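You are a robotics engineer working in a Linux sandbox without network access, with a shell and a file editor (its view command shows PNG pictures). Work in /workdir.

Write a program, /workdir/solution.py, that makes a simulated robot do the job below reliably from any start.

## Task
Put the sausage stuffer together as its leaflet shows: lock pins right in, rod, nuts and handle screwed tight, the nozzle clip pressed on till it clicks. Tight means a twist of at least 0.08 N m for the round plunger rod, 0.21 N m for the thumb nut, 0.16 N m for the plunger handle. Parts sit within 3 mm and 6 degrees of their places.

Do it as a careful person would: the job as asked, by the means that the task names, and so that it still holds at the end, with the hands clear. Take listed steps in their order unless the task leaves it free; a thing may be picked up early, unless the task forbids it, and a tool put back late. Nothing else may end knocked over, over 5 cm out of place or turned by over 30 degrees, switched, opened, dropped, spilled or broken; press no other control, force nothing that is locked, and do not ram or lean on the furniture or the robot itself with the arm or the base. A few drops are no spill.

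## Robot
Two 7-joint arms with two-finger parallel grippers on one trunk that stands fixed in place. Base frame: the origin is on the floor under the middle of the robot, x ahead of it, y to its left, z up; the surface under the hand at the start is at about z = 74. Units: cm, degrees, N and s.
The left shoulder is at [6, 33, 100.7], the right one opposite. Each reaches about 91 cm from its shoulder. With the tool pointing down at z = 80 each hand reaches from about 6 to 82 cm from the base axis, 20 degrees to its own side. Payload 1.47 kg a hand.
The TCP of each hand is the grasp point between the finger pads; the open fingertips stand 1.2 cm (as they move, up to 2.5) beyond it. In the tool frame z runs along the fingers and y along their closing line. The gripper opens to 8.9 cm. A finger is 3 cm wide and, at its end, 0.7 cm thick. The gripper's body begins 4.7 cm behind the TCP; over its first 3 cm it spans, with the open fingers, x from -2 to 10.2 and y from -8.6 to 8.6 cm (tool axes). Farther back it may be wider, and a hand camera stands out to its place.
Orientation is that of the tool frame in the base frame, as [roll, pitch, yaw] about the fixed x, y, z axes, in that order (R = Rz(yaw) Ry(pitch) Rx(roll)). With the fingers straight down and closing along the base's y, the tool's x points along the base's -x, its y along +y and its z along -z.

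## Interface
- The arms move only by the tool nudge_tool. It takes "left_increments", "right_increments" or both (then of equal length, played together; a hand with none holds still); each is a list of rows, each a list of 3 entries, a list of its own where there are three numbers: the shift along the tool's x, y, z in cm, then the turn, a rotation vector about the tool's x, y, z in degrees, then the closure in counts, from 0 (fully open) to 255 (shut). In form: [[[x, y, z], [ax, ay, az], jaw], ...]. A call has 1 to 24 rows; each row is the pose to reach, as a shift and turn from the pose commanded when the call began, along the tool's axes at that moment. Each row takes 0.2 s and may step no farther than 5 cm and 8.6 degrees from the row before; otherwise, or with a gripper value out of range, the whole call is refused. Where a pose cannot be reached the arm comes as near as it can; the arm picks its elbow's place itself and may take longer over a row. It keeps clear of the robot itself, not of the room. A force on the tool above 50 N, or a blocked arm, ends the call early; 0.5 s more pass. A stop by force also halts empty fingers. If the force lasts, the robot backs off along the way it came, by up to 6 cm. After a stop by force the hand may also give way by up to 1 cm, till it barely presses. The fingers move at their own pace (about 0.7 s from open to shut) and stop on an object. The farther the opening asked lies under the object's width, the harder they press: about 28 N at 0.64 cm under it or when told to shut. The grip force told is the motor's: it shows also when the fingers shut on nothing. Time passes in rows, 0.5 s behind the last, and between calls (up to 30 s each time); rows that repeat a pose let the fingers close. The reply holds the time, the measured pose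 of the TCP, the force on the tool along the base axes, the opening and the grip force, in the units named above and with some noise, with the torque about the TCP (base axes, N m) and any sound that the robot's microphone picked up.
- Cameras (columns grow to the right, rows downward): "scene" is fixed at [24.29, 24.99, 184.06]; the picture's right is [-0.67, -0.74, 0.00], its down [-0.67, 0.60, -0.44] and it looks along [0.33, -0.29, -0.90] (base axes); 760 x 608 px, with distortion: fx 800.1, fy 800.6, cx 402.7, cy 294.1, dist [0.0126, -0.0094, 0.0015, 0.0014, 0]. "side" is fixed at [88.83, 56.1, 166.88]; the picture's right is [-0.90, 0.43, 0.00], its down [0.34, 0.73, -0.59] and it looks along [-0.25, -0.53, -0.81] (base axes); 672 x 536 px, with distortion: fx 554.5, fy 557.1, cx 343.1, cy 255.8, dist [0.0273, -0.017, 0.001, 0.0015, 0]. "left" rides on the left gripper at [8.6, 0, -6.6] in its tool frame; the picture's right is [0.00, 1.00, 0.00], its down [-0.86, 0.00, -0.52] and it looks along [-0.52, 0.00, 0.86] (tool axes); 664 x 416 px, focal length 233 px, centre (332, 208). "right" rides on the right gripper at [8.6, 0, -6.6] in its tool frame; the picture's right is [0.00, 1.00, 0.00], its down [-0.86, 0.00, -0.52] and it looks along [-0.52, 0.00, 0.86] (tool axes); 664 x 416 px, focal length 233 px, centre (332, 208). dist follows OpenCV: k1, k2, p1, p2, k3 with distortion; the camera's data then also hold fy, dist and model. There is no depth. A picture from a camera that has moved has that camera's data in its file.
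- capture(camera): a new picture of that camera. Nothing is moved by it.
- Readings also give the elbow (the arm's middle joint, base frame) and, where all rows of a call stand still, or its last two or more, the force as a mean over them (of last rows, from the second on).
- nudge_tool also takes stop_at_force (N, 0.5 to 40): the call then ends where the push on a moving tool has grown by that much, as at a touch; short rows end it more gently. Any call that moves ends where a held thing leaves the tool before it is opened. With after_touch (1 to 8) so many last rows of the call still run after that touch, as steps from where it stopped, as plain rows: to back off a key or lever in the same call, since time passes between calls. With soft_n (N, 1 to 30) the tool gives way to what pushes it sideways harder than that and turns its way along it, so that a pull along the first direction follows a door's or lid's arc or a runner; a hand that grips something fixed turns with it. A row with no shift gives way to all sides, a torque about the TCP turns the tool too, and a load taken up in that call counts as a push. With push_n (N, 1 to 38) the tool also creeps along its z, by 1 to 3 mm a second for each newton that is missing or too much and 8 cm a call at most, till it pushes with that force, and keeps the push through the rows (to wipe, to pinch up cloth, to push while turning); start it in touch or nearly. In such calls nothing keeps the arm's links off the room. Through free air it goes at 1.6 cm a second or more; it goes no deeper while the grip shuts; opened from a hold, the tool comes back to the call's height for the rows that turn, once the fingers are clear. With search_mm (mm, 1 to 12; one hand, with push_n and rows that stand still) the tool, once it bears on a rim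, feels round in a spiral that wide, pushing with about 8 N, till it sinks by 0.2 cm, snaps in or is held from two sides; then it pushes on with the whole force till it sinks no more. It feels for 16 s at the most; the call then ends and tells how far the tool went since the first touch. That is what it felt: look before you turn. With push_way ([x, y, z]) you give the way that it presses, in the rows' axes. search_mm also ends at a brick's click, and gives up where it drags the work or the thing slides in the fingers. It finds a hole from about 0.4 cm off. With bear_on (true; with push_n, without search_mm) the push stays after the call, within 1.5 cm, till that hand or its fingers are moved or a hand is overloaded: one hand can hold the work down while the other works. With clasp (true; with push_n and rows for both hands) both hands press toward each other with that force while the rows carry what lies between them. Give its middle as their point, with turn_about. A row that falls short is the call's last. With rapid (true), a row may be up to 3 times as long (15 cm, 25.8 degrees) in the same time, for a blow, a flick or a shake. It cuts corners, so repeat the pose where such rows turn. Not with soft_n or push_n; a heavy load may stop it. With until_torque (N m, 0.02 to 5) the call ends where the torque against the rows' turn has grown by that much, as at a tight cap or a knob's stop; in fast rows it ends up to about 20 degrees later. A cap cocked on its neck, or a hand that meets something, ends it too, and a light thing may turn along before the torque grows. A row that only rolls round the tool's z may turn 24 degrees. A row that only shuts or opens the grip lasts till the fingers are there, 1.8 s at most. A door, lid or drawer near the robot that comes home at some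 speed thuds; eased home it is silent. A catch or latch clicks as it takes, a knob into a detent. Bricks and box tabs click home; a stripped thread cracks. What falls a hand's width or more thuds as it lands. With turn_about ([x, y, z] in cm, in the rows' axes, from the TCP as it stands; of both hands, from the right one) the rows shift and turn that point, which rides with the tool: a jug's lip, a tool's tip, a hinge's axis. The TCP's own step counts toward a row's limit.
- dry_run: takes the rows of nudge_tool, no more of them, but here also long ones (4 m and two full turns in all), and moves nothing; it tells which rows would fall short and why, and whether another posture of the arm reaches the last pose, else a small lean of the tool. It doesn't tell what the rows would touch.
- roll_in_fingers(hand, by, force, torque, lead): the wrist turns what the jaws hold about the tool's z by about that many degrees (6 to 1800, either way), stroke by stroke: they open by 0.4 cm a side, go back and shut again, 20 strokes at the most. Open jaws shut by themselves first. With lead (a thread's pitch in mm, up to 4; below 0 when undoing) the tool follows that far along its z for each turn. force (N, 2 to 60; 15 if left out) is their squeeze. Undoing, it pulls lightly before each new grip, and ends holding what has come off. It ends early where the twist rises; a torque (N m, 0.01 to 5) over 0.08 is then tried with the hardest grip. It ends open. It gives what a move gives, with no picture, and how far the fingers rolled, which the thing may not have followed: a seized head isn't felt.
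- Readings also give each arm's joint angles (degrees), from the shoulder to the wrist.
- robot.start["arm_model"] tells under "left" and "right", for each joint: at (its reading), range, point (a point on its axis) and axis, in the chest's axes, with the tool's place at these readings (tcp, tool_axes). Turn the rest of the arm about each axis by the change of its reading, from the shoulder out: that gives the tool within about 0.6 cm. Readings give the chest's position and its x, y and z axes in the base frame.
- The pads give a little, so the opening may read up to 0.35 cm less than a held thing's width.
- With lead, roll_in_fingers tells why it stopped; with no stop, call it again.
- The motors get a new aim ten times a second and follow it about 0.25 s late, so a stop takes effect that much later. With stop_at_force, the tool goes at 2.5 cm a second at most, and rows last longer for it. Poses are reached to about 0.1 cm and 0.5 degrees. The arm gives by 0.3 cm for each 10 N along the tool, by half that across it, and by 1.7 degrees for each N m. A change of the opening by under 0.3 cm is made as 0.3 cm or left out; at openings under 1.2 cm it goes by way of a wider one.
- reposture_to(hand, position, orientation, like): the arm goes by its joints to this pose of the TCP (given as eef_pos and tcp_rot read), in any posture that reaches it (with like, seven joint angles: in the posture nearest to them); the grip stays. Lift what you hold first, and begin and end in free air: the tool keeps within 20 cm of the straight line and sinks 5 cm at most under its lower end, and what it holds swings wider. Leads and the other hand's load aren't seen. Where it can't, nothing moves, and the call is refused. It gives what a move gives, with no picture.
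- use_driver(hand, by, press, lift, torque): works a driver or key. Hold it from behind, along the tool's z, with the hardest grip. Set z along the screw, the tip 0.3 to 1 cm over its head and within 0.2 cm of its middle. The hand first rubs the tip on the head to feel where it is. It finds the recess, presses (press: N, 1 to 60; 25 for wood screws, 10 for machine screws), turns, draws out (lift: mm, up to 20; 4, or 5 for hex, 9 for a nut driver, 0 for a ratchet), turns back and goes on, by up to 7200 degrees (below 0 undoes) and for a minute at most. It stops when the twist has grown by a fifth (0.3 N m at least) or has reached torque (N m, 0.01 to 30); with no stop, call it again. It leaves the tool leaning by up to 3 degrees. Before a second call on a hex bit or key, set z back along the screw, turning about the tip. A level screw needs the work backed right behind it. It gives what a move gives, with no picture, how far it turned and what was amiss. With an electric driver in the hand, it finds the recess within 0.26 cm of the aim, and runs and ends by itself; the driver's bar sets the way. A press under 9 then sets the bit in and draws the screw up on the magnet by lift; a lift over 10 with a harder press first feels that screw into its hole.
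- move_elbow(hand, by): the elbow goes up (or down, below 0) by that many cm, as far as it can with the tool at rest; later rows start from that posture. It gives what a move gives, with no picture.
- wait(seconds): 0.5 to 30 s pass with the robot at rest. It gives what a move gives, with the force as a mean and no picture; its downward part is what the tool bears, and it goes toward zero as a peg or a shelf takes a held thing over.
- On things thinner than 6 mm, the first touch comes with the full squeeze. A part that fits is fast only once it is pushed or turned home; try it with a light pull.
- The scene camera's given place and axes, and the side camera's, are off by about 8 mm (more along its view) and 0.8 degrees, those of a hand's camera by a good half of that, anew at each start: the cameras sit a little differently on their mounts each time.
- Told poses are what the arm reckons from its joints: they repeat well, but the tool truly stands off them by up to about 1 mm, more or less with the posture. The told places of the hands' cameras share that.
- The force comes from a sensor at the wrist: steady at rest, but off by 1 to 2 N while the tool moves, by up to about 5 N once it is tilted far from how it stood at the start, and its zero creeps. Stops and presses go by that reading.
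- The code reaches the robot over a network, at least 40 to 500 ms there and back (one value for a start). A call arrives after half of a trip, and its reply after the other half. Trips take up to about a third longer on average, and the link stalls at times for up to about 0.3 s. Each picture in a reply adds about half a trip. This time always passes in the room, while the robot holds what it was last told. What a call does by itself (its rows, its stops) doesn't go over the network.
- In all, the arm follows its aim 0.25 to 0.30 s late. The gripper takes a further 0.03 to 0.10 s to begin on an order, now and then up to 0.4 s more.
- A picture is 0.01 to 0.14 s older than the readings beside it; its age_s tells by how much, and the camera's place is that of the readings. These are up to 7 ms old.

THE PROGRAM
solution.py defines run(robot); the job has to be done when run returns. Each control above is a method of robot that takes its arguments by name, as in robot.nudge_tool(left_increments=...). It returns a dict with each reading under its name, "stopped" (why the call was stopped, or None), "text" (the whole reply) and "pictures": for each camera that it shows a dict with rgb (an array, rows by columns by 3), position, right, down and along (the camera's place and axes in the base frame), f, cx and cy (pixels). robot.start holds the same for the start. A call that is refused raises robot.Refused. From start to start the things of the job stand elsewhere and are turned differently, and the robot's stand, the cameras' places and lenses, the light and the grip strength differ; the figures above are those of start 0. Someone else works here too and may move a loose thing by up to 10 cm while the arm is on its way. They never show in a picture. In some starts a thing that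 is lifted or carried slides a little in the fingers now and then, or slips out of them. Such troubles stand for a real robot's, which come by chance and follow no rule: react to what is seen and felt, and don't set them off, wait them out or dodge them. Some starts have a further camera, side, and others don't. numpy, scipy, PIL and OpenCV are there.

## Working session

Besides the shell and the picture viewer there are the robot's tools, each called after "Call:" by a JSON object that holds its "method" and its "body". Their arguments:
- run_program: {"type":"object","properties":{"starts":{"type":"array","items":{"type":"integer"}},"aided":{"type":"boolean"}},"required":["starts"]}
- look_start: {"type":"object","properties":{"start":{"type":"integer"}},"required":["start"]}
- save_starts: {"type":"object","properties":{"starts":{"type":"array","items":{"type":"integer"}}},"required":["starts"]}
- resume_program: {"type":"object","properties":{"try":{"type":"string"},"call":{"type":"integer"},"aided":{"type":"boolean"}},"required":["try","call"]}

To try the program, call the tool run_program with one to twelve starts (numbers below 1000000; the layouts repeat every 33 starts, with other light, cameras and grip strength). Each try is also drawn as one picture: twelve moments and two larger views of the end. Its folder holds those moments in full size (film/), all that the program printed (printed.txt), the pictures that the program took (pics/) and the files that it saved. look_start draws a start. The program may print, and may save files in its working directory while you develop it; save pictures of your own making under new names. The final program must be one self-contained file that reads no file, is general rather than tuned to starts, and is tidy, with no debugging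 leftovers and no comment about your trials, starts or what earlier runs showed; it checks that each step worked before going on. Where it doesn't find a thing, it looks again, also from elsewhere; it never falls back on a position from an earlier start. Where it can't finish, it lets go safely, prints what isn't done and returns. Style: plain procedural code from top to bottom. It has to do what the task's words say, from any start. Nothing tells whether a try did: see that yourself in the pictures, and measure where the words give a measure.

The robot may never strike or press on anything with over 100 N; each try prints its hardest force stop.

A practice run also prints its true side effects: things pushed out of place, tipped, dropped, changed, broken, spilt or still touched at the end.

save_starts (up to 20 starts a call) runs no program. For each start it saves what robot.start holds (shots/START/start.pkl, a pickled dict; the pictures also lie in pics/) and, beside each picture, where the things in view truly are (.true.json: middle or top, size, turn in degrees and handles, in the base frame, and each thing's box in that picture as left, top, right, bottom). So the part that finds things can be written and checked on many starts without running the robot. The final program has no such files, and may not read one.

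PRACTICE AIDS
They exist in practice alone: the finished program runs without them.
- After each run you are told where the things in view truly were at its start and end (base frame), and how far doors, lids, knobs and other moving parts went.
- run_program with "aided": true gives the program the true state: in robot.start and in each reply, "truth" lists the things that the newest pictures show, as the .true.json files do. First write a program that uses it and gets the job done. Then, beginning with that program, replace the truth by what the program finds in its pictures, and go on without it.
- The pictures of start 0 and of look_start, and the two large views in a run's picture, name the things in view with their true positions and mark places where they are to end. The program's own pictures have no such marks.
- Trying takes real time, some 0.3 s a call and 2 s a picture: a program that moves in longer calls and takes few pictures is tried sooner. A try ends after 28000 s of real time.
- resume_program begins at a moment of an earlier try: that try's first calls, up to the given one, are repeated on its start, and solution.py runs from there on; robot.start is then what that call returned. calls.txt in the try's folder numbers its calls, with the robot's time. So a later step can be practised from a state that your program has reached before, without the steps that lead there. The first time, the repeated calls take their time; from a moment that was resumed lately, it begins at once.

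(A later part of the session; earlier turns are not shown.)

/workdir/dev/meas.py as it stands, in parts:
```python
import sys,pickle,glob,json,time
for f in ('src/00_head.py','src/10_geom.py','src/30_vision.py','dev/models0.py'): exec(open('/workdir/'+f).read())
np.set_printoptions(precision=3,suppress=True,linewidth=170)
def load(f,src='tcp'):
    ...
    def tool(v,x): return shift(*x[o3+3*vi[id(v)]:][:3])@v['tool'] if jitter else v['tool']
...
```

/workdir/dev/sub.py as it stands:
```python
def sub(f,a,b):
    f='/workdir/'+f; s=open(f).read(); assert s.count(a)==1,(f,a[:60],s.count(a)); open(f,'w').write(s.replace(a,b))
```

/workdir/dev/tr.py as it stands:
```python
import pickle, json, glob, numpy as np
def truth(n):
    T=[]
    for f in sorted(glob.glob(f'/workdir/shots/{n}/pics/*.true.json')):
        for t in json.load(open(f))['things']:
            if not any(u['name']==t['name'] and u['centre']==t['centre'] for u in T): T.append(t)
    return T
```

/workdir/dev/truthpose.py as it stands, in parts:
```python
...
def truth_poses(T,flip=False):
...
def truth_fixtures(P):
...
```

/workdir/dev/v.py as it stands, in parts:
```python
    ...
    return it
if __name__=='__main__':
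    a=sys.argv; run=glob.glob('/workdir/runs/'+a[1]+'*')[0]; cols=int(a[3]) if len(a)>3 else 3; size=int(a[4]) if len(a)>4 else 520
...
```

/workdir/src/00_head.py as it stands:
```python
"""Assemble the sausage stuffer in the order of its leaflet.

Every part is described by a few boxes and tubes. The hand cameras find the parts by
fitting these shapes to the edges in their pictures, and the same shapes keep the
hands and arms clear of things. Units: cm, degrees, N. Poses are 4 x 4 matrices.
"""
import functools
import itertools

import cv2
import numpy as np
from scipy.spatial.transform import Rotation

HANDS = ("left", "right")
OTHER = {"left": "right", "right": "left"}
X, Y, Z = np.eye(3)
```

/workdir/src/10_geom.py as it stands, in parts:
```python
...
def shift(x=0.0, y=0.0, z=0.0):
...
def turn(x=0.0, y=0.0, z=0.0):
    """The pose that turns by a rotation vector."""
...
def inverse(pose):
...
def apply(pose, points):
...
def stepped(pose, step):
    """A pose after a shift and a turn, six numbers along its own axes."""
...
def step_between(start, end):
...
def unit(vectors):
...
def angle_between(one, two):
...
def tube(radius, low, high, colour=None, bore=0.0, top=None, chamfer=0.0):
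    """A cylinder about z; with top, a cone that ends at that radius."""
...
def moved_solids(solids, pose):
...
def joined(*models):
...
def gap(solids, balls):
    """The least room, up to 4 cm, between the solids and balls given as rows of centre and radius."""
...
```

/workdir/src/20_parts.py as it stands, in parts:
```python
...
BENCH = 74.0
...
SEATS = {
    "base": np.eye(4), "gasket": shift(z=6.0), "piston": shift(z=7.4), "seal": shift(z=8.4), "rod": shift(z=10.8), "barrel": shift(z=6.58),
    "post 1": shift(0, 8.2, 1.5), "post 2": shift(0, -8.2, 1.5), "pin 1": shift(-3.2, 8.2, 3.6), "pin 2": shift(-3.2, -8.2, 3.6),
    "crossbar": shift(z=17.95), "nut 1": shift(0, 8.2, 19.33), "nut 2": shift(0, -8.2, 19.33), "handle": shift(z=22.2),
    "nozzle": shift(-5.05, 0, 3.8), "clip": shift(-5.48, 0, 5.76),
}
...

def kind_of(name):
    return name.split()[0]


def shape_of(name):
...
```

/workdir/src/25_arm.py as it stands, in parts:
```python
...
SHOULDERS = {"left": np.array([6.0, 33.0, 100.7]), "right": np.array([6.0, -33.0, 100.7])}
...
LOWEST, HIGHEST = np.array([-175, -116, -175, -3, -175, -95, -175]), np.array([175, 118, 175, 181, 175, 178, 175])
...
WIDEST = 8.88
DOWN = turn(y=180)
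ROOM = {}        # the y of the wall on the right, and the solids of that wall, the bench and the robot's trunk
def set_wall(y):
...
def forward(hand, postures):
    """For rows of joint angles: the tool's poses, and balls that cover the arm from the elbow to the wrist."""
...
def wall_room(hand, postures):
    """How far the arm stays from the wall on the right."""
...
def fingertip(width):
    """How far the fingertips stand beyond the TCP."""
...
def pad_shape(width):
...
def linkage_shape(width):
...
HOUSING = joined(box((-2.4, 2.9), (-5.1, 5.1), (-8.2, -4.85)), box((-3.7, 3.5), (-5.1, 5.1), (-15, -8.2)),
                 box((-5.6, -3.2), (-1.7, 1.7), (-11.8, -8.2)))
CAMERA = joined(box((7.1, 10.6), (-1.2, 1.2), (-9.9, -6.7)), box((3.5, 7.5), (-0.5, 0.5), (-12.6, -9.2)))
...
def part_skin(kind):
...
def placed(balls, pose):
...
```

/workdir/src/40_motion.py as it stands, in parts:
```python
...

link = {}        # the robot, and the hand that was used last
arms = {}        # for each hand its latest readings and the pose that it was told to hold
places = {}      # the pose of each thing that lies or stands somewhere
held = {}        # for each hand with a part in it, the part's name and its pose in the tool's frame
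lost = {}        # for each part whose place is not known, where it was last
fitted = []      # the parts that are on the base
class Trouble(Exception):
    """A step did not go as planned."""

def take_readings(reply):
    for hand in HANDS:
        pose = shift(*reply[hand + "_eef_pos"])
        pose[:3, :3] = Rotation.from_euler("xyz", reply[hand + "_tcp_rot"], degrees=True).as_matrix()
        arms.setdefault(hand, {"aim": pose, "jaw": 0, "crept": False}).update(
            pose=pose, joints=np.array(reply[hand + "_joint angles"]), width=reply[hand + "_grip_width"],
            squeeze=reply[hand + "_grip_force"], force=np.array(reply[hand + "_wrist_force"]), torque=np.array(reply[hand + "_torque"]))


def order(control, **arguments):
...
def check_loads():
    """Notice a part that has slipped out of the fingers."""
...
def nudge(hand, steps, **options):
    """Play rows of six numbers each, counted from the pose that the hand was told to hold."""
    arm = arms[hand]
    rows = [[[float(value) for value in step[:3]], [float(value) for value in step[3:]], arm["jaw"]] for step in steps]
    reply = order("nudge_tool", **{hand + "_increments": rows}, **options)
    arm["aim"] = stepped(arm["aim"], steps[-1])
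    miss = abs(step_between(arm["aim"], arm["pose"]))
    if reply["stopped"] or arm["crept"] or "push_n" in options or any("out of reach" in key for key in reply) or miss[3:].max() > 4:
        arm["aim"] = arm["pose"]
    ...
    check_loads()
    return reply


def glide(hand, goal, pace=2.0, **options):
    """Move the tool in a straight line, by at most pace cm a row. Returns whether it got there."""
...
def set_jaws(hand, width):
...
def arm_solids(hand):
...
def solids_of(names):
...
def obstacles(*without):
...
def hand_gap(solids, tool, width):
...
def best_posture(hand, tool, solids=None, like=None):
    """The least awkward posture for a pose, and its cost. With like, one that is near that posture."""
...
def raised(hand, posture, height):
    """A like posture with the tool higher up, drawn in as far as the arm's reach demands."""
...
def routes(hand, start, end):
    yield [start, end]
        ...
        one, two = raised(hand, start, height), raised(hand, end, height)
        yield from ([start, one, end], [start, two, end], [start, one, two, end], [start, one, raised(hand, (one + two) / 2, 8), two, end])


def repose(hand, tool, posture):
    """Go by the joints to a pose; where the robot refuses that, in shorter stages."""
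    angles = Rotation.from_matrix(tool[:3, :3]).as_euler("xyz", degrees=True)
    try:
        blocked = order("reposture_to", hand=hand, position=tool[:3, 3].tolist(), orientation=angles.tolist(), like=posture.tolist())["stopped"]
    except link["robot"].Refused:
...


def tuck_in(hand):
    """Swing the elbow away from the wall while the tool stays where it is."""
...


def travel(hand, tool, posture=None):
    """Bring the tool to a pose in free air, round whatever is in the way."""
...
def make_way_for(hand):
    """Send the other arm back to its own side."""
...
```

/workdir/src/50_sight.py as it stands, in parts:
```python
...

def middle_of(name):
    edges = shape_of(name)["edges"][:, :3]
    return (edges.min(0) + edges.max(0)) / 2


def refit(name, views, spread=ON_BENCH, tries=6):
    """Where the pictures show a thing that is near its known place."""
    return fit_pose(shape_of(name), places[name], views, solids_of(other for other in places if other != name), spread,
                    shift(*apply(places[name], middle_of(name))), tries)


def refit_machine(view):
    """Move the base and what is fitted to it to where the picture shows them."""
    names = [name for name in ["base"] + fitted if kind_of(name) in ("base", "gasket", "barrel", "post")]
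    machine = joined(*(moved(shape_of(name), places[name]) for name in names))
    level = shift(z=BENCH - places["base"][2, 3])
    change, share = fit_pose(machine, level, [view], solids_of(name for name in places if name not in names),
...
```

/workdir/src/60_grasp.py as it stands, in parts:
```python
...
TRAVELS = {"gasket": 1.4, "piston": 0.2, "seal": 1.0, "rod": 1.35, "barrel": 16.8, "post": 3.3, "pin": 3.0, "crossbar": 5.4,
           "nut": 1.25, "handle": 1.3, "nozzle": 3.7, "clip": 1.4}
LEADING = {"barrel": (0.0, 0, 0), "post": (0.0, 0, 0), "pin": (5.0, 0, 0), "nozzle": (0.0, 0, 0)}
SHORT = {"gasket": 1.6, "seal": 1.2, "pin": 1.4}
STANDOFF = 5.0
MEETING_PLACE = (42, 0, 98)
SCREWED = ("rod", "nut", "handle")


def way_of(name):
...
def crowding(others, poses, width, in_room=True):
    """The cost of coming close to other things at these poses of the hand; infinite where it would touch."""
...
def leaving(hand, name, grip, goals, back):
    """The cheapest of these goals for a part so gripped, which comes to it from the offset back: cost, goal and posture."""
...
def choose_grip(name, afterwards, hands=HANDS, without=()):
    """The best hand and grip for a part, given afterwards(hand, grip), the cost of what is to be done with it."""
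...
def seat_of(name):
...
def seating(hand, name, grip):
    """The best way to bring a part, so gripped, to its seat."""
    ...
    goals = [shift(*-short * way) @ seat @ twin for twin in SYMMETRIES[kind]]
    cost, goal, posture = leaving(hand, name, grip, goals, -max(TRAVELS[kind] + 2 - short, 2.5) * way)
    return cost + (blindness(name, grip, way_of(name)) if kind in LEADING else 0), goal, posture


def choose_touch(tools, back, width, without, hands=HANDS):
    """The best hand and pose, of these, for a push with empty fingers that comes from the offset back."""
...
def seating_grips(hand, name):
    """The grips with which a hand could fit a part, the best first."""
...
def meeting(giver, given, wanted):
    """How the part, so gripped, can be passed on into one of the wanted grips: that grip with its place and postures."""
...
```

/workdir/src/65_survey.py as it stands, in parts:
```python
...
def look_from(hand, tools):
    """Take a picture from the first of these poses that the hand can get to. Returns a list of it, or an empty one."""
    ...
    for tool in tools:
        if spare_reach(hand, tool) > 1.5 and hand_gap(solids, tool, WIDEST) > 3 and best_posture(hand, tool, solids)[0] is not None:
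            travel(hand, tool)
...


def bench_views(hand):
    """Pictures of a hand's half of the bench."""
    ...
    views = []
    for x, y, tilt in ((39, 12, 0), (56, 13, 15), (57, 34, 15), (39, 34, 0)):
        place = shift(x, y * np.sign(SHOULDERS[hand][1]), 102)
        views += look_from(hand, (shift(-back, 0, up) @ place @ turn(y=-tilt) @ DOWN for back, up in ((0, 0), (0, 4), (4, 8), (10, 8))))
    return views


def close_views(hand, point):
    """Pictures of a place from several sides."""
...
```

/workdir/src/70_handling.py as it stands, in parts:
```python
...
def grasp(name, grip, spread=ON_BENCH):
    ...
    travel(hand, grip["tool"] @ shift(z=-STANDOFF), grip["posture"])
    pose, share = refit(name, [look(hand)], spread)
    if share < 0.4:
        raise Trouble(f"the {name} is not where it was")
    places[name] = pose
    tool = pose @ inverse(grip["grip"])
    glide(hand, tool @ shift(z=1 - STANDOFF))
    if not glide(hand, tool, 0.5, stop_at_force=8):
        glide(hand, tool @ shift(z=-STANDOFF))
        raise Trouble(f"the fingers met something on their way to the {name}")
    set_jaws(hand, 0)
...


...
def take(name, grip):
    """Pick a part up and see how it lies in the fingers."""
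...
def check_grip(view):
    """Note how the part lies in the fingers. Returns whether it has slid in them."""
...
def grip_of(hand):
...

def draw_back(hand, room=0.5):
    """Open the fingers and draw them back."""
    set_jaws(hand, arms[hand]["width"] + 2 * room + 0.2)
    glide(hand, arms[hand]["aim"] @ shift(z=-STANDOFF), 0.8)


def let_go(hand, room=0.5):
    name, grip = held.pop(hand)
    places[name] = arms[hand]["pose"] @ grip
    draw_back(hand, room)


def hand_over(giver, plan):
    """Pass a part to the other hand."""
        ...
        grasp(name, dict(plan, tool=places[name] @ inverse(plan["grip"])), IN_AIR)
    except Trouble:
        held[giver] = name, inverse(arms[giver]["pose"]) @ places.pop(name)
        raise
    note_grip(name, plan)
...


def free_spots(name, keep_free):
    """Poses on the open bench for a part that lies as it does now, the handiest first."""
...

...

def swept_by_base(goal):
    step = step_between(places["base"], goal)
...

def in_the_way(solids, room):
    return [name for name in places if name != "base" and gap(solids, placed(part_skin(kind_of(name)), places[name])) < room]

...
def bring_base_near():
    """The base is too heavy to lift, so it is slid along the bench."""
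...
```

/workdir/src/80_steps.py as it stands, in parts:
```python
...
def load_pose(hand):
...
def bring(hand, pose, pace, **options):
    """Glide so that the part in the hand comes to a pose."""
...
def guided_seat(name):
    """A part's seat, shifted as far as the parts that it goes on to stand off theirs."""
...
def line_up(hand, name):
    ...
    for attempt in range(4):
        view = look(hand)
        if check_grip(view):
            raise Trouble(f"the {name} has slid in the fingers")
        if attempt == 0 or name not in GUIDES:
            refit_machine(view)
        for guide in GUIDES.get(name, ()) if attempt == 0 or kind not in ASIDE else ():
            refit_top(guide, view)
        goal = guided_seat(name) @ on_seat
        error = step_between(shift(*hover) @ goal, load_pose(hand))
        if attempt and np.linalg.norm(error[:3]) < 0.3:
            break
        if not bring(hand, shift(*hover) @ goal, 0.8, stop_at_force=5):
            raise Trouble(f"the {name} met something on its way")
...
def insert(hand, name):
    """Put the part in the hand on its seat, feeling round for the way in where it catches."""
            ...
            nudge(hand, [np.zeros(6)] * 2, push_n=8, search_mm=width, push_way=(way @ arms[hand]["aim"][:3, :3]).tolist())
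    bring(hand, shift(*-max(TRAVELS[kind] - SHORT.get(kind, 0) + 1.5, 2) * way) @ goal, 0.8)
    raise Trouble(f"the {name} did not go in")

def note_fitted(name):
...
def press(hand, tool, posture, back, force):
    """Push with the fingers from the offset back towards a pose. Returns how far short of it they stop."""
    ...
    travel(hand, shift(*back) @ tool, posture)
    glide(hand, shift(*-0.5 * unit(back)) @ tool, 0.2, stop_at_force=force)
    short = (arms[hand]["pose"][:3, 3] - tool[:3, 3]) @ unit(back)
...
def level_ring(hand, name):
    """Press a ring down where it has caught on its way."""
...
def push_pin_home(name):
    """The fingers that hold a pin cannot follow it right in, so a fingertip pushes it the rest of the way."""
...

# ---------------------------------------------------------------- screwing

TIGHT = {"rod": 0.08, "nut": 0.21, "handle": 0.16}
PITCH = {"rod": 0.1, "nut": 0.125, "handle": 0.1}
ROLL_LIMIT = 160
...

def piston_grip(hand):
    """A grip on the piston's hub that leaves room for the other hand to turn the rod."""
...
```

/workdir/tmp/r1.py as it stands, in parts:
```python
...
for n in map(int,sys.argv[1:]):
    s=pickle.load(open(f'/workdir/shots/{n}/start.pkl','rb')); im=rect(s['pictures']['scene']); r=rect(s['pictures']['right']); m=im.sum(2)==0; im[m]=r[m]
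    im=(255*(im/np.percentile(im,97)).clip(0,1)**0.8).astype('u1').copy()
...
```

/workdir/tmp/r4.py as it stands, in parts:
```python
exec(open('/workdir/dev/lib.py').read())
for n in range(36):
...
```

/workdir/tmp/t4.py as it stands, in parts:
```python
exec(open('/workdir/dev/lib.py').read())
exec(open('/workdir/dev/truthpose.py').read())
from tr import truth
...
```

```bash
cd /workdir; for d in runs/035*; do echo $d $(grep -c REFUSED $d/log.txt) $(grep -c 'leant' $d/log.txt) minwall $(grep -o ' ey -\?[0-9]*' $d/log.txt | sort -k2 -n | head -1) $(tail -n 2 $d/log.txt | cut -c1-100); done
```

```text
runs/035_start1 0 0 minwall ey 5 [21 38s] END real 50 cpu 1
runs/035_start11 0 0 minwall ey 3 [21 35s] END real 36 cpu 1
runs/035_start15 0 0 minwall ey 4 [21 40s] END real 45 cpu 1
runs/035_start18 0 0 minwall ey 4 [37 82s] 8 6 [37 82s] END real 84 cpu 2
runs/035_start27 0 0 minwall ey 4 [21 35s] END real 41 cpu 1
runs/035_start28 0 0 minwall ey 4 [21 36s] END real 49 cpu 1
runs/035_start4 0 0 minwall ey 11 [35 71s] 8 6 [35 71s] END real 82 cpu 2
runs/035_start9 0 0 minwall ey 2 [21 37s] END real 42 cpu 1
```

```bash
cd /workdir; cat > dev/fake.py <<'E'
# kinematic stand-in: no physics, no pictures
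exec(open('/workdir/dev/lib.py').read())
exec(open('/workdir/dev/truthpose.py').read())
from tr import truth
import warnings; warnings.filterwarnings('ignore')
WALL={n:-49.1 for n in range(33)}; WALL.update({n:-54.1 for n in (0,6,17,20,24,32)}); WALL.update({n:-59.1 for n in (3,4,8,18,23)})
NOTES=[]
def note(*a): NOTES.append(' '.join(str(x) for x in a))
class Fake:
    class Refused(Exception): pass
    def __init__(s,start):
        s.start=start; s.q={h:np.array(start[h+'_joint angles']) for h in HANDS}; s.w={h:8.88 for h in HANDS}; s.target={h:0 for h in HANDS}; s.t=0; s.calls=0
        s.T={h:forward(h,s.q[h])[0][0] for h in HANDS}
    def reply(s):
        r={'stopped':None,'t':s.t}; s.calls+=1
        for h in HANDS:
            r.update({h+'_eef_pos':s.T[h][:3,3],h+'_tcp_rot':Rotation.from_matrix(s.T[h][:3,:3]).as_euler('xyz',degrees=True),h+'_joint angles':s.q[h],h+'_grip_width':s.w[h],h+'_grip_force':0,h+'_wrist_force':[0,0,0],h+'_torque':[0,0,0]})
        return r
    def ik(s,h,T,q):
        q=q.copy()
        for _ in range(12):
            Ts=forward(h,np.vstack([q,q+1e-3*np.eye(7)]))[0]; e=step_between(Ts[0],T)
            if abs(e).max()<0.01: break
            J=np.array([step_between(Ts[0],x) for x in Ts[1:]]).T/1e-3
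            q=np.clip(q+np.clip(J.T@np.linalg.solve(J@J.T+1e-4*np.eye(6),e),-8,8),LOWEST,HIGHEST)
        return q,abs(step_between(forward(h,q)[0][0],T)).max()
    def nudge_tool(s,**k):
        for h in HANDS:
            rows=k.get(h+'_increments')
            if not rows: continue
            T0=s.T[h]; worst=0
            for i,(a,b,j) in enumerate(rows):
                if i%4==3 or i==len(rows)-1:
                    T=stepped(T0,np.r_[a,b]); s.q[h],miss=s.ik(h,T,s.q[h]); worst=max(worst,miss); s.T[h]=T
            s.t+=0.2*len(rows)+0.8
            if worst>0.15: note('SHORT',link.get('now'),h,round(worst,2),s.q[h].round())
            if wall_room(h,s.q[h])[0]<1.0 and np.any(a): note('WALL',link.get('now'),wall_room(h,s.q[h]).round(1))
            s.w[h]=max(WIDEST*(1-j/255),s.target[h] if j==255 else 0)
        return s.reply()
    def reposture_to(s,hand,position,orientation,like):
        T=shift(*position); T[:3,:3]=Rotation.from_euler('xyz',orientation,degrees=True).as_matrix()
        s.t+=1.5+abs(np.array(like)-s.q[hand]).max()/40; s.q[hand]=s.ik(hand,T,np.array(like))[0]; s.T[hand]=T
        return s.reply()
    def wait(s,seconds): s.t+=seconds; return s.reply()
def look(hand): return {'hand':hand,'tool':arms[hand]['pose'],'width':arms[hand]['width']}
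def refit(name,*a,**k): return places[name],0.9
def refit_machine(v): return 0.9
def refit_top(n,v): return 0.9
def refit_held(v,*a,**k): return held[v['hand']][1],0.9
_grasp=grasp
def grasp(name,grip,*a,**k):
    link['robot'].target[grip['hand']]=grip['width']; return _grasp(name,grip,*a,**k)
def load_start(n):
    s=pickle.load(open(f'/workdir/shots/{n}/start.pkl','rb'))
    for D in (places,held,lost,arms,link): D.clear()
    fitted.clear(); NOTES.clear(); set_wall(WALL[n%33]); link['robot']=Fake(s); take_readings(link['robot'].reply())
    P=truth_poses(truth(n)); P.update(truth_fixtures(P)); return P
E
cat > tmp/f1.py <<'E'
exec(open('/workdir/dev/fake.py').read())
P=load_start(1); places['unknown']=shift(z=74)
_rr=route_risk
def route_risk(hand,route,solids):
    r=_rr(hand,route,solids)
    if hand=='right' and r>0: print('  ',round(r,2),[q.round().astype(int).tolist() for q in route][:3],wall_room(hand,np.array(route)).round(1)) if len(route)<4 else 0
    return r
bench_views('left'); print(arms['right']['joints']); bench_views('right')
E
python3 tmp/f1.py 2>&1 | cut -c1-200 | head -30
```

```text
[ -7.65 -39.83  14.34 138.03   9.24  81.02   2.  ]
   0.85 [[6, 1, 18, 111, -8, 54, -152], [28, 30, -48, 75, -153, -70, -20]] [6.  6.5]
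   0.85 [[6, 1, 18, 111, -8, 54, -152], [17, 16, -15, 93, -80, -8, -86], [28, 30, -48, 75, -153, -70, -20]] [6.  5.6 6.5]
   inf [[28, 30, -48, 75, -153, -70, -20], [-31, -32, 23, 135, 13, 75, 166]] [6.5 6.6]
   inf [[28, 30, -48, 75, -153, -70, -20], [54, 25, -89, 84, -118, -26, 144], [-31, -32, 23, 135, 13, 75, 166]] [6.5 2.  6.6]
   inf [[28, 30, -48, 75, -153, -70, -20], [36, 33, -89, 58, -118, -44, 160], [-31, -32, 23, 135, 13, 75, 166]] [6.5 3.7 6.6]
   inf [[28, 30, -48, 75, -153, -70, -20], [81, 9, -95, 89, 0, 17, 12], [-31, -32, 23, 135, 13, 75, 166]] [6.5 2.1 6.6]
   inf [[28, 30, -48, 75, -153, -70, -20], [24, 33, -49, 61, -151, -81, -18], [-31, -32, 23, 135, 13, 75, 166]] [6.5 6.8 6.6]
   inf [[28, 30, -48, 75, -153, -70, -20], [-32, -32, 22, 125, 12, 85, 166], [-31, -32, 23, 135, 13, 75, 166]] [6.5 6.6 6.6]
   inf [[28, 30, -48, 75, -153, -70, -20], [95, 21, -111, 98, 24, 76, 162], [-31, -32, 23, 135, 13, 75, 166]] [6.5 7.2 6.6]
   inf [[28, 30, -48, 75, -153, -70, -20], [-35, -30, 23, 113, 11, 94, 166], [-31, -32, 23, 135, 13, 75, 166]] [6.5 6.6 6.6]
   inf [[28, 30, -48, 75, -153, -70, -20], [85, 11, -98, 80, 14, 87, 170], [-31, -32, 23, 135, 13, 75, 166]] [6.5 6.  6.6]
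   inf [[28, 30, -48, 75, -153, -70, -20], [-35, -23, 22, 95, 9, 107, 168], [-31, -32, 23, 135, 13, 75, 166]] [6.5 6.3 6.6]
   inf [[28, 30, -48, 75, -153, -70, -20], [43, 15, -62, 52, 18, 105, 170], [-31, -32, 23, 135, 13, 75, 166]] [6.5 6.  6.6]
   inf [[28, 30, -48, 75, -153, -70, -20], [-46, -13, 33, 69, 8, 121, 170], [-31, -32, 23, 135, 13, 75, 166]] [6.5 6.  6.6]
Traceback (most recent call last):
  File "/workdir/tmp/f1.py", line 8, in <module>
    bench_views('left'); print(arms['right']['joints']); bench_views('right')
                                                         ~~~~~~~~~~~^^^^^^^^^
  File "/workdir/src/65_survey.py", line 22, in bench_views
    views += look_from(hand, (shift(-back, 0, up) @ place @ turn(y=-tilt) @ DOWN for back, up in ((0, 0), (0, 4), (4, 8), (10, 8))))
             ~~~~~~~~~^^^^^^^^^^^^^^^^^^^^^^^^^^^^^^^^^^^^^^^^^^^^^^^^^^^^^^^^^^^^^^^^^^^^^^^^^^^^^^^^^^^^^^^^^^^^^^^^^^^^^^^^^^^^^^
  File "/workdir/src/65_survey.py", line 10, in look_from
    travel(hand, tool)
    ~~~~~~^^^^^^^^^^^^
  File "/workdir/src/40_motion.py", line 199, in travel
    raise Trouble(f"the {hand} arm has no clear way")
Trouble: the right arm has no clear way
```

```bash
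cd /workdir; python3 - <<'E'
exec(open('dev/sub.py').read())
sub('src/40_motion.py','''[start, one, raised(hand, (one + two) / 2, 8), two, end])
''','''[start, one, raised(hand, (one + two) / 2, 8), two, end])
    chance = np.random.default_rng(0)
    for height in (0, 8, 16) * 60:
        one, two = (raised(hand, posture, height) if height else posture for posture in (start, end))
        via = np.clip((one + two) / 2 + chance.normal(size=7) * (20, 15, 25, 15, 20, 20, 10), LOWEST + 8, HIGHEST - 8)
        if forward(hand, via)[0][0, 0, 3] > 28 and via[3] > 30:
            yield [start, one, via, two, end] if height else [start, via, end]
''')
s=open('src/40_motion.py').read(); a=s.index('def repose'); b=s.index('def tuck_in')
s=s[:a]+'''def swings_wide(hand, posture):
    """Whether the tool would stray from the straight line by more than the robot allows on the way to a posture."""
    way = forward(hand, np.linspace(arms[hand]["joints"], posture, 15))[0][:, :3, 3]
    return np.linalg.norm(way - np.linspace(way[0], way[-1], 15), axis=1).max() > 15 or way[:, 2].min() < way[[0, -1], 2].min() - 3.5


def repose(hand, tool, posture):
    """Go by the joints to a pose; where the robot would refuse that, in shorter stages."""
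    angles = Rotation.from_matrix(tool[:3, :3]).as_euler("xyz", degrees=True)
    reply = None
    if not swings_wide(hand, posture):
        with contextlib.suppress(link["robot"].Refused):
            reply = order("reposture_to", hand=hand, position=tool[:3, 3].tolist(), orientation=angles.tolist(), like=posture.tolist())
    if reply is None and abs(posture - arms[hand]["joints"]).max() > 25:
        middle = (posture + arms[hand]["joints"]) / 2
        repose(hand, forward(hand, middle)[0][0], middle)
        return repose(hand, tool, posture)
    blocked = reply["stopped"] if reply else not glide(hand, tool, stop_at_force=10)
    blocked = blocked or np.linalg.norm(arms[hand]["force"]) > 14
    arms[hand].update(aim=arms[hand]["pose"] if blocked else tool, crept=False)
    check_loads()
    if blocked:
        raise Trouble(f"the {hand} arm met something on its way")


'''+s[b:]
open('src/40_motion.py','w').write(s)
sub('src/00_head.py','import functools','import contextlib\nimport functools')
sub('src/65_survey.py','best_posture(hand, tool, solids)[0] is not None:','best_posture(hand, tool, solids)[1] < 6:')
sub('src/65_survey.py','''        place = shift(x, y * np.sign(SHOULDERS[hand][1]), 102)
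        views += look_from(hand, (shift(-back, 0, up) @ place @ turn(y=-tilt) @ DOWN for back, up in ((0, 0), (0, 4), (4, 8), (10, 8))))
''','''        side = np.sign(SHOULDERS[hand][1])
        views += look_from(hand, (shift(x - back, side * y, 102 + up) @ turn(z=side * yaw) @ turn(y=-tilt) @ DOWN
                                  for back, up in ((0, 0), (0, 4), (4, 8), (10, 8)) for yaw in (0, 15, 30)))
''')
sub('src/65_survey.py','(57, 34, 15), (39, 34, 0)','(57, 29, 15), (39, 29, 0)')
E
cat > tmp/f1.py <<'E'
exec(open('/workdir/dev/fake.py').read())
_rp=repose
def repose(h,t,q): _rp(h,t,q); Q.append((h[0],arms[h]['joints'].round().astype(int).tolist()))
for n in range(33):
    Q=[]; P=load_start(n); places['unknown']=shift(z=74); t=time.time()
    try:
        V=bench_views('left')+bench_views('right'); del places['unknown']; places.update(P)
        p=apply(places['base'],(-1,0,4)); W=close_views('right',p)+close_views('left',p)
        print(n,len(V),len(W),len(Q),round(link['robot'].t),round(time.time()-t,1),NOTES,end='; ')
    except Trouble as e: print(n,e)
    if n==1: print(Q)
E
python3 tmp/f1.py 2>&1 | cut -c1-2500 | head -30
```

```text
0 8 6 19 87 0.5 []; 1 8 6 20 88 0.6 []; [('r', [7, -17, 13, 126, 4, 71, -162]), ('r', [-8, -40, 14, 138, 9, 81, 2]), ('l', [30, -17, 2, 125, 1, 71, -148]), ('l', [6, 1, 18, 111, -8, 54, -152]), ('l', [50, -6, -43, 118, -7, 52, -170]), ('l', [50, -36, -34, 134, -20, 77, -154]), ('l', [4, -40, 0, 139, 0, 81, 4]), ('r', [7, -18, 23, 125, 7, 72, -154]), ('r', [6, 1, 18, 111, -8, 54, -152]), ('r', [-3, 13, 15, 94, -43, 2, -126]), ('r', [35, 31, -50, 75, -153, -70, -14]), ('r', [0, -5, 9, 106, -76, 11, 89]), ('r', [-40, -37, 36, 134, 21, 78, 166]), ('r', [17, 55, 41, 50, -32, 86, -168]), ('r', [32, 34, 4, 89, -3, 36, 2]), ('r', [20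, 39, 7, 83, 22, 50, 104]), ('r', [-8, -40, 14, 138, 9, 81, 2]), ('l', [-8, 41, 43, 82, -28, 70, -164]), ('l', [19, 20, 4, 111, -3, 28, 2]), ('l', [11, 18, 5, 116, 28, 31, 116])]
2 8 6 20 87 0.6 []; 3 8 6 17 68 0.3 []; 4 8 6 17 68 0.3 []; 5 8 6 20 87 0.6 []; 6 8 5 17 81 0.4 []; 7 8 6 20 87 0.6 []; 8 8 6 20 73 0.4 []; 9 8 6 20 86 0.6 []; 10 8 5 19 82 0.6 []; 11 8 6 20 86 0.6 []; 12 8 6 20 86 0.6 []; 13 8 6 20 86 0.6 []; 14 8 6 20 88 0.6 []; 15 8 6 20 87 0.6 []; 16 8 6 21 89 0.6 []; 17 8 6 18 85 0.4 []; 18 8 6 19 72 0.4 []; 19 8 6 20 87 0.6 []; 20 8 6 17 82 0.4 []; 21 8 6 20 88 0.5 []; 22 8 6 20 88 0.6 []; 23 8 6 18 70 0.3 []; 24 8 6 18 85 0.4 []; 25 8 6 20 87 0.6 []; 26 8 6 20 86 0.6 []; 27 8 6 20 87 0.6 []; 28 8 6 20 87 0.6 []; 29 8 6 20 86 0.6 []; 30 8 6 20 86 0.6 []; 31 8 6 20 87 0.6 []; 32 8 6 17 82 0.4 []; 
```

```bash
cd /workdir; python3 - <<'E'
exec(open('dev/sub.py').read())
sub('src/65_survey.py','''    for x, y, tilt in ((39, 12, 0), (56, 13, 15), (57, 29, 15), (39, 29, 0)):
        side = np.sign(SHOULDERS[hand][1])
''','''    side = np.sign(SHOULDERS[hand][1])
    for x, y, tilt, yaw in ((39, 12, 0, 0), (56, 13, 15, 5), (57, 30, 15, 20), (39, 29, 0, 25)):
''')
sub('src/65_survey.py','turn(z=side * yaw)','turn(z=-side * yaw)')
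sub('src/65_survey.py',' for yaw in (0, 15, 30)))','))')
E
python3 tmp/f1.py 2>&1 | cut -c1-1500 | head -30
```

```text
0 8 6 19 92 0.6 []; 1 8 6 18 90 0.5 []; [('r', [7, -17, 13, 126, 4, 71, -162]), ('r', [-8, -40, 14, 138, 9, 81, 2]), ('l', [30, -17, 2, 125, 1, 71, -148]), ('l', [-9, 1, 33, 111, -7, 54, -158]), ('l', [-8, -4, 9, 117, 7, 53, 158]), ('l', [-17, -31, 20, 135, 10, 75, 152]), ('l', [4, -40, 0, 139, 0, 81, 4]), ('r', [7, -18, 23, 125, 7, 72, -154]), ('r', [-9, 1, 33, 111, -7, 54, -158]), ('r', [-33, -5, 33, 117, 10, 53, 156]), ('r', [-17, -31, 20, 135, 10, 75, 152]), ('r', [17, 55, 41, 50, -32, 86, -168]), ('r', [32, 34, 4, 89, -3, 36, 2]), ('r', [20, 39, 7, 83, 22, 50, 104]), ('r', [-8, -40, 14, 138, 9, 81, 2]), ('l', [-8, 41, 43, 82, -28, 70, -164]), ('l', [19, 20, 4, 111, -3, 28, 2]), ('l', [11, 18, 5, 116, 28, 31, 116])]
2 8 6 18 90 0.5 []; 3 8 6 17 87 0.5 []; 4 8 6 17 87 0.5 []; 5 8 6 18 90 0.5 []; 6 8 5 17 86 0.5 []; 7 8 6 18 90 0.5 []; 8 8 6 20 92 0.6 []; 9 8 6 18 89 0.5 []; 10 8 5 17 84 0.5 []; 11 8 6 18 89 0.5 []; 12 8 6 18 88 0.5 []; 13 8 6 18 89 0.5 []; 14 8 6 18 90 0.5 []; 15 8 6 18 89 0.5 []; 16 8 6 19 91 0.6 []; 17 8 6 18 90 0.5 []; 18 8 6 19 91 0.5 []; 19 8 6 18 90 0.5 []; 20 8 6 17 87 0.5 []; 21 8 6 18 90 0.5 []; 22 8 6 18 90 0.5 []; 23 8 6 18 89 0.5 []; 24 8 6 18 90 0.5 []; 25 8 6 18 89 0.5 []; 26 8 6 18 89 0.5 []; 27 8 6 18 89 0.5 []; 28 8 6 18 90 0.5 []; 29 8 6 18 89 0.5 []; 30 8 6 18 88 0.5 []; 31 8 6 18 89 0.5 []; 32 8 6 17 87 0.5 []; 
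```

```bash
cd /workdir; python3 - <<'E'
exec(open('dev/sub.py').read())
# --- sounds
sub('src/40_motion.py','link = {}        # the robot, and the hand that was used last','link = {}        # the robot\nsounds = []      # what the microphone has picked up')
sub('src/40_motion.py','''    take_readings(reply)
    return reply
''','''    take_readings(reply)
    sounds.append(str(reply.get("heard", "")))
    return reply
''')
# --- grasp
sub('src/70_handling.py','''    pose, share = refit(name, [look(hand)], spread)
    if share < 0.4:
        raise Trouble(f"the {name} is not where it was")
    places[name] = pose
    tool = pose @ inverse(grip["grip"])
''','''    view = look(hand)
    pose, share = refit(name, [view], spread)
    if share < 0.65:
        pose, share = max((pose, share + 0.1), refit(name, [view], np.multiply(spread, 3), 30), key=lambda result: result[1])
    if share < 0.5:
        lost[name] = places[name][:3, 3]
        raise Trouble(f"the {name} is not where it was")
    places[name] = pose
    tool = pose @ inverse(grip["grip"])
    if np.linalg.norm(step_between(grip["tool"], tool) / (1, 1, 1, 10, 10, 10)) > 1.5:
        raise Trouble(f"the {name} has moved")
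''')
sub('src/70_handling.py','''        glide(hand, tool @ shift(z=-STANDOFF))
        raise Trouble(f"the fingers met''','''        lost[name] = places[name][:3, 3]
        raise Trouble(f"the fingers met''')
sub('src/70_handling.py','''        glide(hand, tool @ shift(z=-STANDOFF))
        raise Trouble(f"the fingers did not''','''        lost[name] = places[name][:3, 3]
        raise Trouble(f"the fingers did not''')
sub('src/70_handling.py','''    except Trouble:
        held[giver] =''','''    except Trouble:
        lost.pop(name, None)
        held[giver] =''')
sub('src/70_handling.py','''def draw_back(hand, room=0.5):
    """Open the fingers and draw them back."""
    set_jaws(hand, arms[hand]["width"] + 2 * room + 0.2)
    glide(hand, arms[hand]["aim"] @ shift(z=-STANDOFF), 0.8)


def let_go(hand, room=0.5):
    name, grip = held.pop(hand)
    places[name] = arms[hand]["pose"] @ grip
    draw_back(hand, room)
''','''def draw_back(hand, opening=1.2):
    """Open the fingers by so much and draw them back."""
    set_jaws(hand, arms[hand]["width"] + opening)
    glide(hand, arms[hand]["aim"] @ shift(z=-STANDOFF), 0.8)


def let_go(hand):
    name, grip = held.pop(hand)
    places[name] = arms[hand]["pose"] @ grip
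    draw_back(hand, 0.65 if kind_of(name) in ("pin", "seal", "gasket") else 1.2)
''')
s=open('src/70_handling.py').read(); a=s.index('def free_spots'); b=s.index('def swept_by_base')
s=s[:a]+'''def free_spots(name, rests, keep_free):
    """Poses on the open bench for a part that is to lie in one of these ways, the handiest first."""
    solids, spots = np.vstack([solids_of(other for other in places if other != name), keep_free]), []
    side = np.clip(places[name][1, 3], -20, 20) if name in places else 0
    for x, y, rest in itertools.product(range(36, 70, 3), range(-33, 40, 3), rests):
        balls = placed(part_skin(kind_of(name)), shift(x, y) @ rest)
        space = gap(solids, balls) if balls[:, 0].min() > 31 and balls[:, 1].min() > ROOM["wall"] + 9 else 0
        if space > 1.5:
            spots.append((2 * (4 - space) + np.hypot(x - 48, y - side) / 10, shift(x, y) @ rest))
    return [spot for _, spot in sorted(spots, key=lambda pair: pair[0])[:6 * len(rests)]]


def put_down(hand, spots):
    """Lay the part in the hand on the best of these spots."""
    name = held[hand][0]
    _, spot, posture = leaving(hand, name, grip_of(hand), spots, 2.5 * Z)
    if spot is None:
        raise Trouble(f"there is nowhere to put the {name} down")
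    travel(hand, shift(z=2.5) @ spot @ inverse(held[hand][1]), posture)
    if check_grip(look(hand)):
        raise Trouble(f"the {name} has slid in the fingers")
    glide(hand, shift(z=0.6) @ spot @ inverse(held[hand][1]), 0.8, stop_at_force=5)
    glide(hand, shift(z=-0.3) @ spot @ inverse(held[hand][1]), 0.2, stop_at_force=3)
    let_go(hand)
    places[name] = spot
    places[name], share = refit(name, [look(hand)])
    if share < 0.45:
        lost[name] = spot[:3, 3]
        raise Trouble(f"the {name} did not stay where it was put")


def put_aside(name, keep_free):
    """Move a loose part to a free spot."""
    spots = free_spots(name, [resting(name, turn(z=yaw) @ places[name]) for yaw in (0, 45, -45, 90)], keep_free)
    grip = choose_grip(name, lambda hand, grip: leaving(hand, name, grip, spots, 2.5 * Z)[0])
    if grip is None:
        raise Trouble(f"the {name} cannot be moved out of the way")
    take(name, grip)
    put_down(grip["hand"], spots)


def any_spots(name):
    return free_spots(name, [turn(z=yaw) @ rest for rest in rests_of(name)[:2] for yaw in range(0, 360, 45)], solids_of(["base"]))


def loose_parts():
    return [name for name in places if name in SEATS and name not in ["base"] + fitted]


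def plan_pickup(name, without=()):
    """The best grip for a part: to fit it at once, else to pass it to the other hand, else to lay it down nearer."""
    grip = choose_grip(name, lambda hand, grip: seating(hand, name, grip)[0], without=without)
    if grip is None and kind_of(name) in PASSED:
        wanted = {hand: seating_grips(OTHER[hand], name) for hand in HANDS}
        grip = choose_grip(name, lambda hand, grip: meeting(hand, grip, wanted[hand])["total"], without=without)
    return grip


def pick_up(name):
    """Take a part, or its twin if that is easier to get at, or else clear the way to it."""
    for twin in [other for other in loose_parts() if kind_of(other) == kind_of(name) and other != name] + [name]:
        grip = plan_pickup(name)
        if grip:
            return take(name, grip)
        places[name], places[twin] = places[twin], places[name]
    movable = [other for other in loose_parts() if other != name and kind_of(other) not in ("post", "rod")]
    movable.sort(key=lambda other: gap(solids_of([other]), np.r_[places[name][:3, 3] - (6, 0, 0), 20][None]))
    for without in [[other] for other in movable[:3]] + [movable]:
        grip = plan_pickup(name, without)
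        if grip:
            hand = joined(pad_shape(grip["opening"]), linkage_shape(grip["opening"]), HOUSING, CAMERA, tube(6, -40, -15))
            needed = np.vstack([moved_solids(hand["solids"], grip["tool"] @ shift(z=-back)) for back in (0, STANDOFF)])
            return put_aside(min(without, key=lambda other: gap(needed, placed(part_skin(kind_of(other)), places[other]))), needed)
    spots = any_spots(name)
    grip = choose_grip(name, lambda hand, grip: leaving(hand, name, grip, spots, 2.5 * Z)[0])
    if grip is None:
        raise Trouble(f"no hand can get at the {name}")
    take(name, grip)


def fetch(name):
    """Get a part into a hand so that it can be fitted, and return that hand."""
    for _ in range(10):
        hand, part = next(((hand, held[hand][0]) for hand in held), (None, None))
        if hand is None:
            pick_up(name)
        elif part == name and seating(hand, name, grip_of(hand))[0] < np.inf:
            return hand
        else:
            plan = meeting(hand, grip_of(hand), seating_grips(OTHER[hand], name) if part == name and kind_of(name) in PASSED else [])
            if plan["total"] < np.inf:
                hand_over(hand, plan)
            else:
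                put_down(hand, any_spots(part))
    raise Trouble(f"no hand gets a good grip on the {name}")


'''+s[b:]
s=s.replace('def in_the_way(solids, room):','def in_the_way(solids, space):').replace('places[name])) < room]','places[name])) < space]')
open('src/70_handling.py','w').write(s)
sub('src/60_grasp.py','SCREWED = ("rod", "nut", "handle")\n','SCREWED = ("rod", "nut", "handle")\nPASSED = ("rod", "post", "crossbar", "handle", "nozzle", "clip", "barrel")\n')
sub('src/60_grasp.py','''    cost, goal, posture = leaving(hand, name, grip, goals,''','''    if kind == "rod" and arms[OTHER[hand]]["jaw"] == 255 and OTHER[hand] not in held:
        goals = [goal for goal in goals if (goal @ inverse(grip["grip"]))[:2, 0] @ arms[OTHER[hand]]["pose"][:2, 2] > 0]
    cost, goal, posture = leaving(hand, name, grip, goals,''')
sub('src/60_grasp.py','"seal": 1.2, "pin"','"seal": 1.0, "pin"')
s=open('src/20_parts.py').read()
s+='''

def middle_of(name):
    edges = shape_of(name)["edges"][:, :3]
    return (edges.min(0) + edges.max(0)) / 2


def resting(name, pose):
    """The pose of a part that is turned so and lies on the bench with its middle over the origin."""
    middle = apply(pose, middle_of(name))
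    return shift(-middle[0], -middle[1], BENCH - apply(pose, part_skin(kind_of(name))[:, :3])[:, 2].min()) @ pose


def rests_of(name):
    return [resting(name, turn(*angles)) for angles in RESTS.get(kind_of(name), [(0, 0, 0)])]
'''
s=s.replace('''

def kind_of''','''
# The ways in which a part can lie on the bench, as rotation vectors, the handiest first.
RESTS = {"rod": [(0, 90, 0)], "post": [(0, 90, 0)], "nozzle": [(0, -6, 0), (0, 90, 0)],
         "handle": [(0, 0, 0), (0, 90, 0), (0, 180, 0)], "clip": [(0, 90, 0), (0, 0, 0), (0, 180, 0)],
         "nut": [(0, 0, 0), (0, 90, 0), (0, 180, 0)], "barrel": [(0, 0, 0), (0, 90, 0)], "crossbar": [(0, 0, 0), (0, 90, 0)],
         "piston": [(0, 0, 0), (0, 143, 0)]}


def kind_of''')
open('src/20_parts.py','w').write(s)
sub('src/50_sight.py','''def middle_of(name):
    edges = shape_of(name)["edges"][:, :3]
    return (edges.min(0) + edges.max(0)) / 2


''','')
# --- steps
sub('src/80_steps.py','''    bring(hand, shift(*-max(TRAVELS[kind] - SHORT.get(kind, 0) + 1.5, 2) * way) @ goal, 0.8)
    raise''','''    raise''')
sub('src/80_steps.py','shift(*-0.5 * unit(back))','shift(*-(0.3 + 0.03 * force) * unit(back))')
sub('src/80_steps.py','''

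# ---------------------------------------------------------------- screwing
''','''

def press_clip(hand):
    """Press the clip on till it clicks: with the fingers that hold it, then if need be with a fingertip."""
    bring(hand, shift(z=-1.0) @ load_pose(hand), 0.15, stop_at_force=24)
    let_go(hand)
    note_fitted("clip")
    top = seat_of("clip") @ shift(0.2, 0, 1.38)
    tools = [(abs(tilt - 35) / 20, top @ shift(z=0.7 * np.sin(np.radians(tilt))) @ turn(y=-tilt) @ DOWN @ turn(z=spin) @ shift(z=-fingertip(0)))
             for tilt in (35, 45, 55) for spin in (90, -90)]
    for force in (30, 38, None):
        if any("snap" in sound or "click" in sound for sound in sounds):
            return hand
        if force:
            hand, tool, posture = choose_touch(tools, 2 * Z - places["base"][:3, 0] / 4, 0, ["clip"])
            set_jaws(hand, 0)
            press(hand, tool, posture, 2 * Z - places["base"][:3, 0] / 4, force)
    raise Trouble("the clip does not click")


# ---------------------------------------------------------------- screwing
''')
s=open('src/80_steps.py').read(); s=s[:s.index('def piston_grip')]+'''def hold_piston(hand):
    """Grip the piston's hub so that the other hand has room to turn the rod."""
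    sweep = moved_solids(joined(tube(4, 20, 23), tube(7.5, 23, 28), tube(11.5, 28, 60))["solids"], places["base"])
    grip = choose_grip("piston", lambda hand, grip: crowding(sweep, [grip["tool"]], grip["opening"]), [hand], ("seal",))
    if grip is None:
        raise Trouble("no hand can hold the piston")
    make_way_for(hand)
    grasp("piston", grip, (0.2, 0.2, 0.02, 0, 0, 0))


def centre_plunger(hand):
    """The barrel fits closely, so the plunger is lifted by its rod and set down in the very middle."""
    for _ in range(4):
        view = look(hand)
        refit_machine(view)
        refit_top("piston", view)
        offset = (places["piston"] - seat_of("piston"))[:2, 3]
        if np.linalg.norm(offset) < 0.11:
            break
        start = arms[hand]["aim"]
        glide(hand, shift(z=0.5) @ start)
        glide(hand, shift(*-offset, 0.5) @ start)
        glide(hand, shift(*-offset, -0.2) @ start, 0.15, stop_at_force=3)
        places["piston"] = seat_of("piston")
    places["seal"] = guided_seat("seal")
'''
open('src/80_steps.py','w').write(s)
open('src/90_run.py','w').write('''

# ---------------------------------------------------------------- the job

STEPS = ("gasket", "piston", "seal", "rod", "barrel", "post 2", "post 1", "pin 1", "pin 2", "crossbar", "nut 1", "nut 2", "handle", "nozzle", "clip")


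def confirm(hand, name):
    """See that a part is on its seat, from more sides if the first look leaves a doubt."""
    views = [look(hand)]
    refit_machine(views[0])
    for second in (False, True):
        views += close_views(hand, apply(places[name], middle_of(name))) if second else []
        pose, share = refit(name, views, (0.25, 0.25, 0.25, 2, 2, 4))
        offset = apply(pose, middle_of(name)) - apply(seat_of(name), middle_of(name))
        if share > 0.4 and abs(offset).max() < 0.45 and angle_between(pose[:3, 2], Z) < 6:
            return
    fitted.remove(name)
    lost[name] = places[name][:3, 3]
    raise Trouble(f"the {name} is not on its seat")


def fit_part(name):
    kind = kind_of(name)
    if name not in fitted:
        hand = fetch(name)
        if kind == "rod":
            hold_piston(OTHER[hand])
        else:
            make_way_for(hand)
        sounds.clear()
        insert(hand, name)
        if kind in SCREWED:
            screw_tight(hand, name)
        if kind == "rod":
            draw_back(OTHER[hand])
            make_way_for(hand)
            centre_plunger(hand)
        if kind == "clip":
            return confirm(press_clip(hand), name)
        let_go(hand)
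        note_fitted(name)
    if kind in ("gasket", "seal"):
        level_ring(hand, name)
    elif kind == "pin":
        push_pin_home(name)
    else:
        confirm(hand, name)
''')
E
cat > tmp/f2.py <<'E'
exec(open('/workdir/dev/fake.py').read())
def screw_tight(hand,name):
    solids=np.vstack([obstacles(),arm_solids(OTHER[hand])]); q=arms[hand]['joints']
    g=min(hand_gap(solids,arms[hand]['pose']@turn(z=a),arms[hand]['width']+1.3) for a in range(0,360,15))
    if g<0.3: note('sweep',name,round(g,2))
    if name=='handle': glide(hand,shift(z=2.4)@arms[hand]['aim']); glide(hand,shift(z=-2.4)@arms[hand]['aim'])
def press_clip(hand): let_go(hand); note_fitted('clip'); return hand
def wrap(fn,f):
    old=globals()[fn]
    def new(*a,**k): f(*a,**k); return old(*a,**k)
    globals()[fn]=new
OUT=[]
wrap('take',lambda n,g: OUT.append(f"{n.replace(' ','')[:6]}:{g['hand'][0]}{g['total']:.0f}"))
wrap('hand_over',lambda h,p: OUT.append(f">{p['total']:.0f}"))
wrap('put_down',lambda h,s: OUT.append("v"))
def job(n):
    OUT.clear(); places.update(load_start(n)); t=time.process_time()
    try:
        link['now']='base'; bring_base_near(); OUT.append('|%d,%d|'%tuple(places['base'][:2,3].round()))
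        for name in STEPS: link['now']=name; fit_part(name)
    except Trouble as e:
        OUT.append('FAIL '+link['now']+': '+str(e)); pickle.dump({'places':places,'held':held,'mounts':mounts,'wood':{},'arms':arms,'fitted':fitted,'wall':ROOM['wall']},open(f'/workdir/tmp/fail{n}.pkl','wb'))
    return f"{n} cpu{time.process_time()-t:.0f} "+' '.join(OUT)+(' '+str(NOTES) if NOTES else '')
if __name__=='__main__':
    from multiprocessing import Pool
    with Pool(2) as p:
        for r in p.imap(job,[int(a) for a in sys.argv[1:]] or range(33)): print(r,flush=True)
E
export OMP_NUM_THREADS=1; time python3 tmp/f2.py 8 1 0 4
```

```text
8 cpu65 pin1:l0 v pin2:l0 v |60,0| gasket:r4 piston:r0 seal:r4 rod:l2 barrel:r5 post2:l2 post1:l1 pin1:l3 pin2:r3 crossb:r0 nut1:l1 nut2:r1 handle:l1 >1 nozzle:l2 clip:l2
1 cpu69 pin2:l0 v nut2:l0 v gasket:r2 v |59,2| gasket:r2 piston:r0 seal:r4 rod:l1 barrel:r5 post2:l1 post1:l1 pin1:l5 pin2:r6 crossb:r0 nut1:l1 nut2:r1 handle:l2 >1 nozzle:l2 clip:l2 ['SHORT nozzle left 1.63 [-18.   6.  12. 152.  -1.   7. 175.]', 'SHORT nozzle left 0.7 [-16.   6.  10. 152.   0.   7. 175.]']
0 cpu68 pin2:l0 v nut2:r0 v |59,0| gasket:r4 piston:r1 seal:r4 rod:l1 barrel:r5 post2:l1 post1:l1 pin1:l4 pin2:l5 crossb:r0 nut1:l1 nut2:r1 handle:l1 >1 nozzle:l2 clip:l3
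4 cpu64 pin1:l0 v pin2:l0 v nut2:r0 v |60,-3| gasket:r4 piston:r0 seal:r4 rod:l2 barrel:r5 post2:l2 post1:l1 pin1:l4 pin2:r9 crossb:r0 nut1:l1 nut2:r0 v nut2:r1 handle:l1 >1 nozzle:l2 clip:l3
real	2m17.449s
user	4m24.913s
sys	0m1.980s
```

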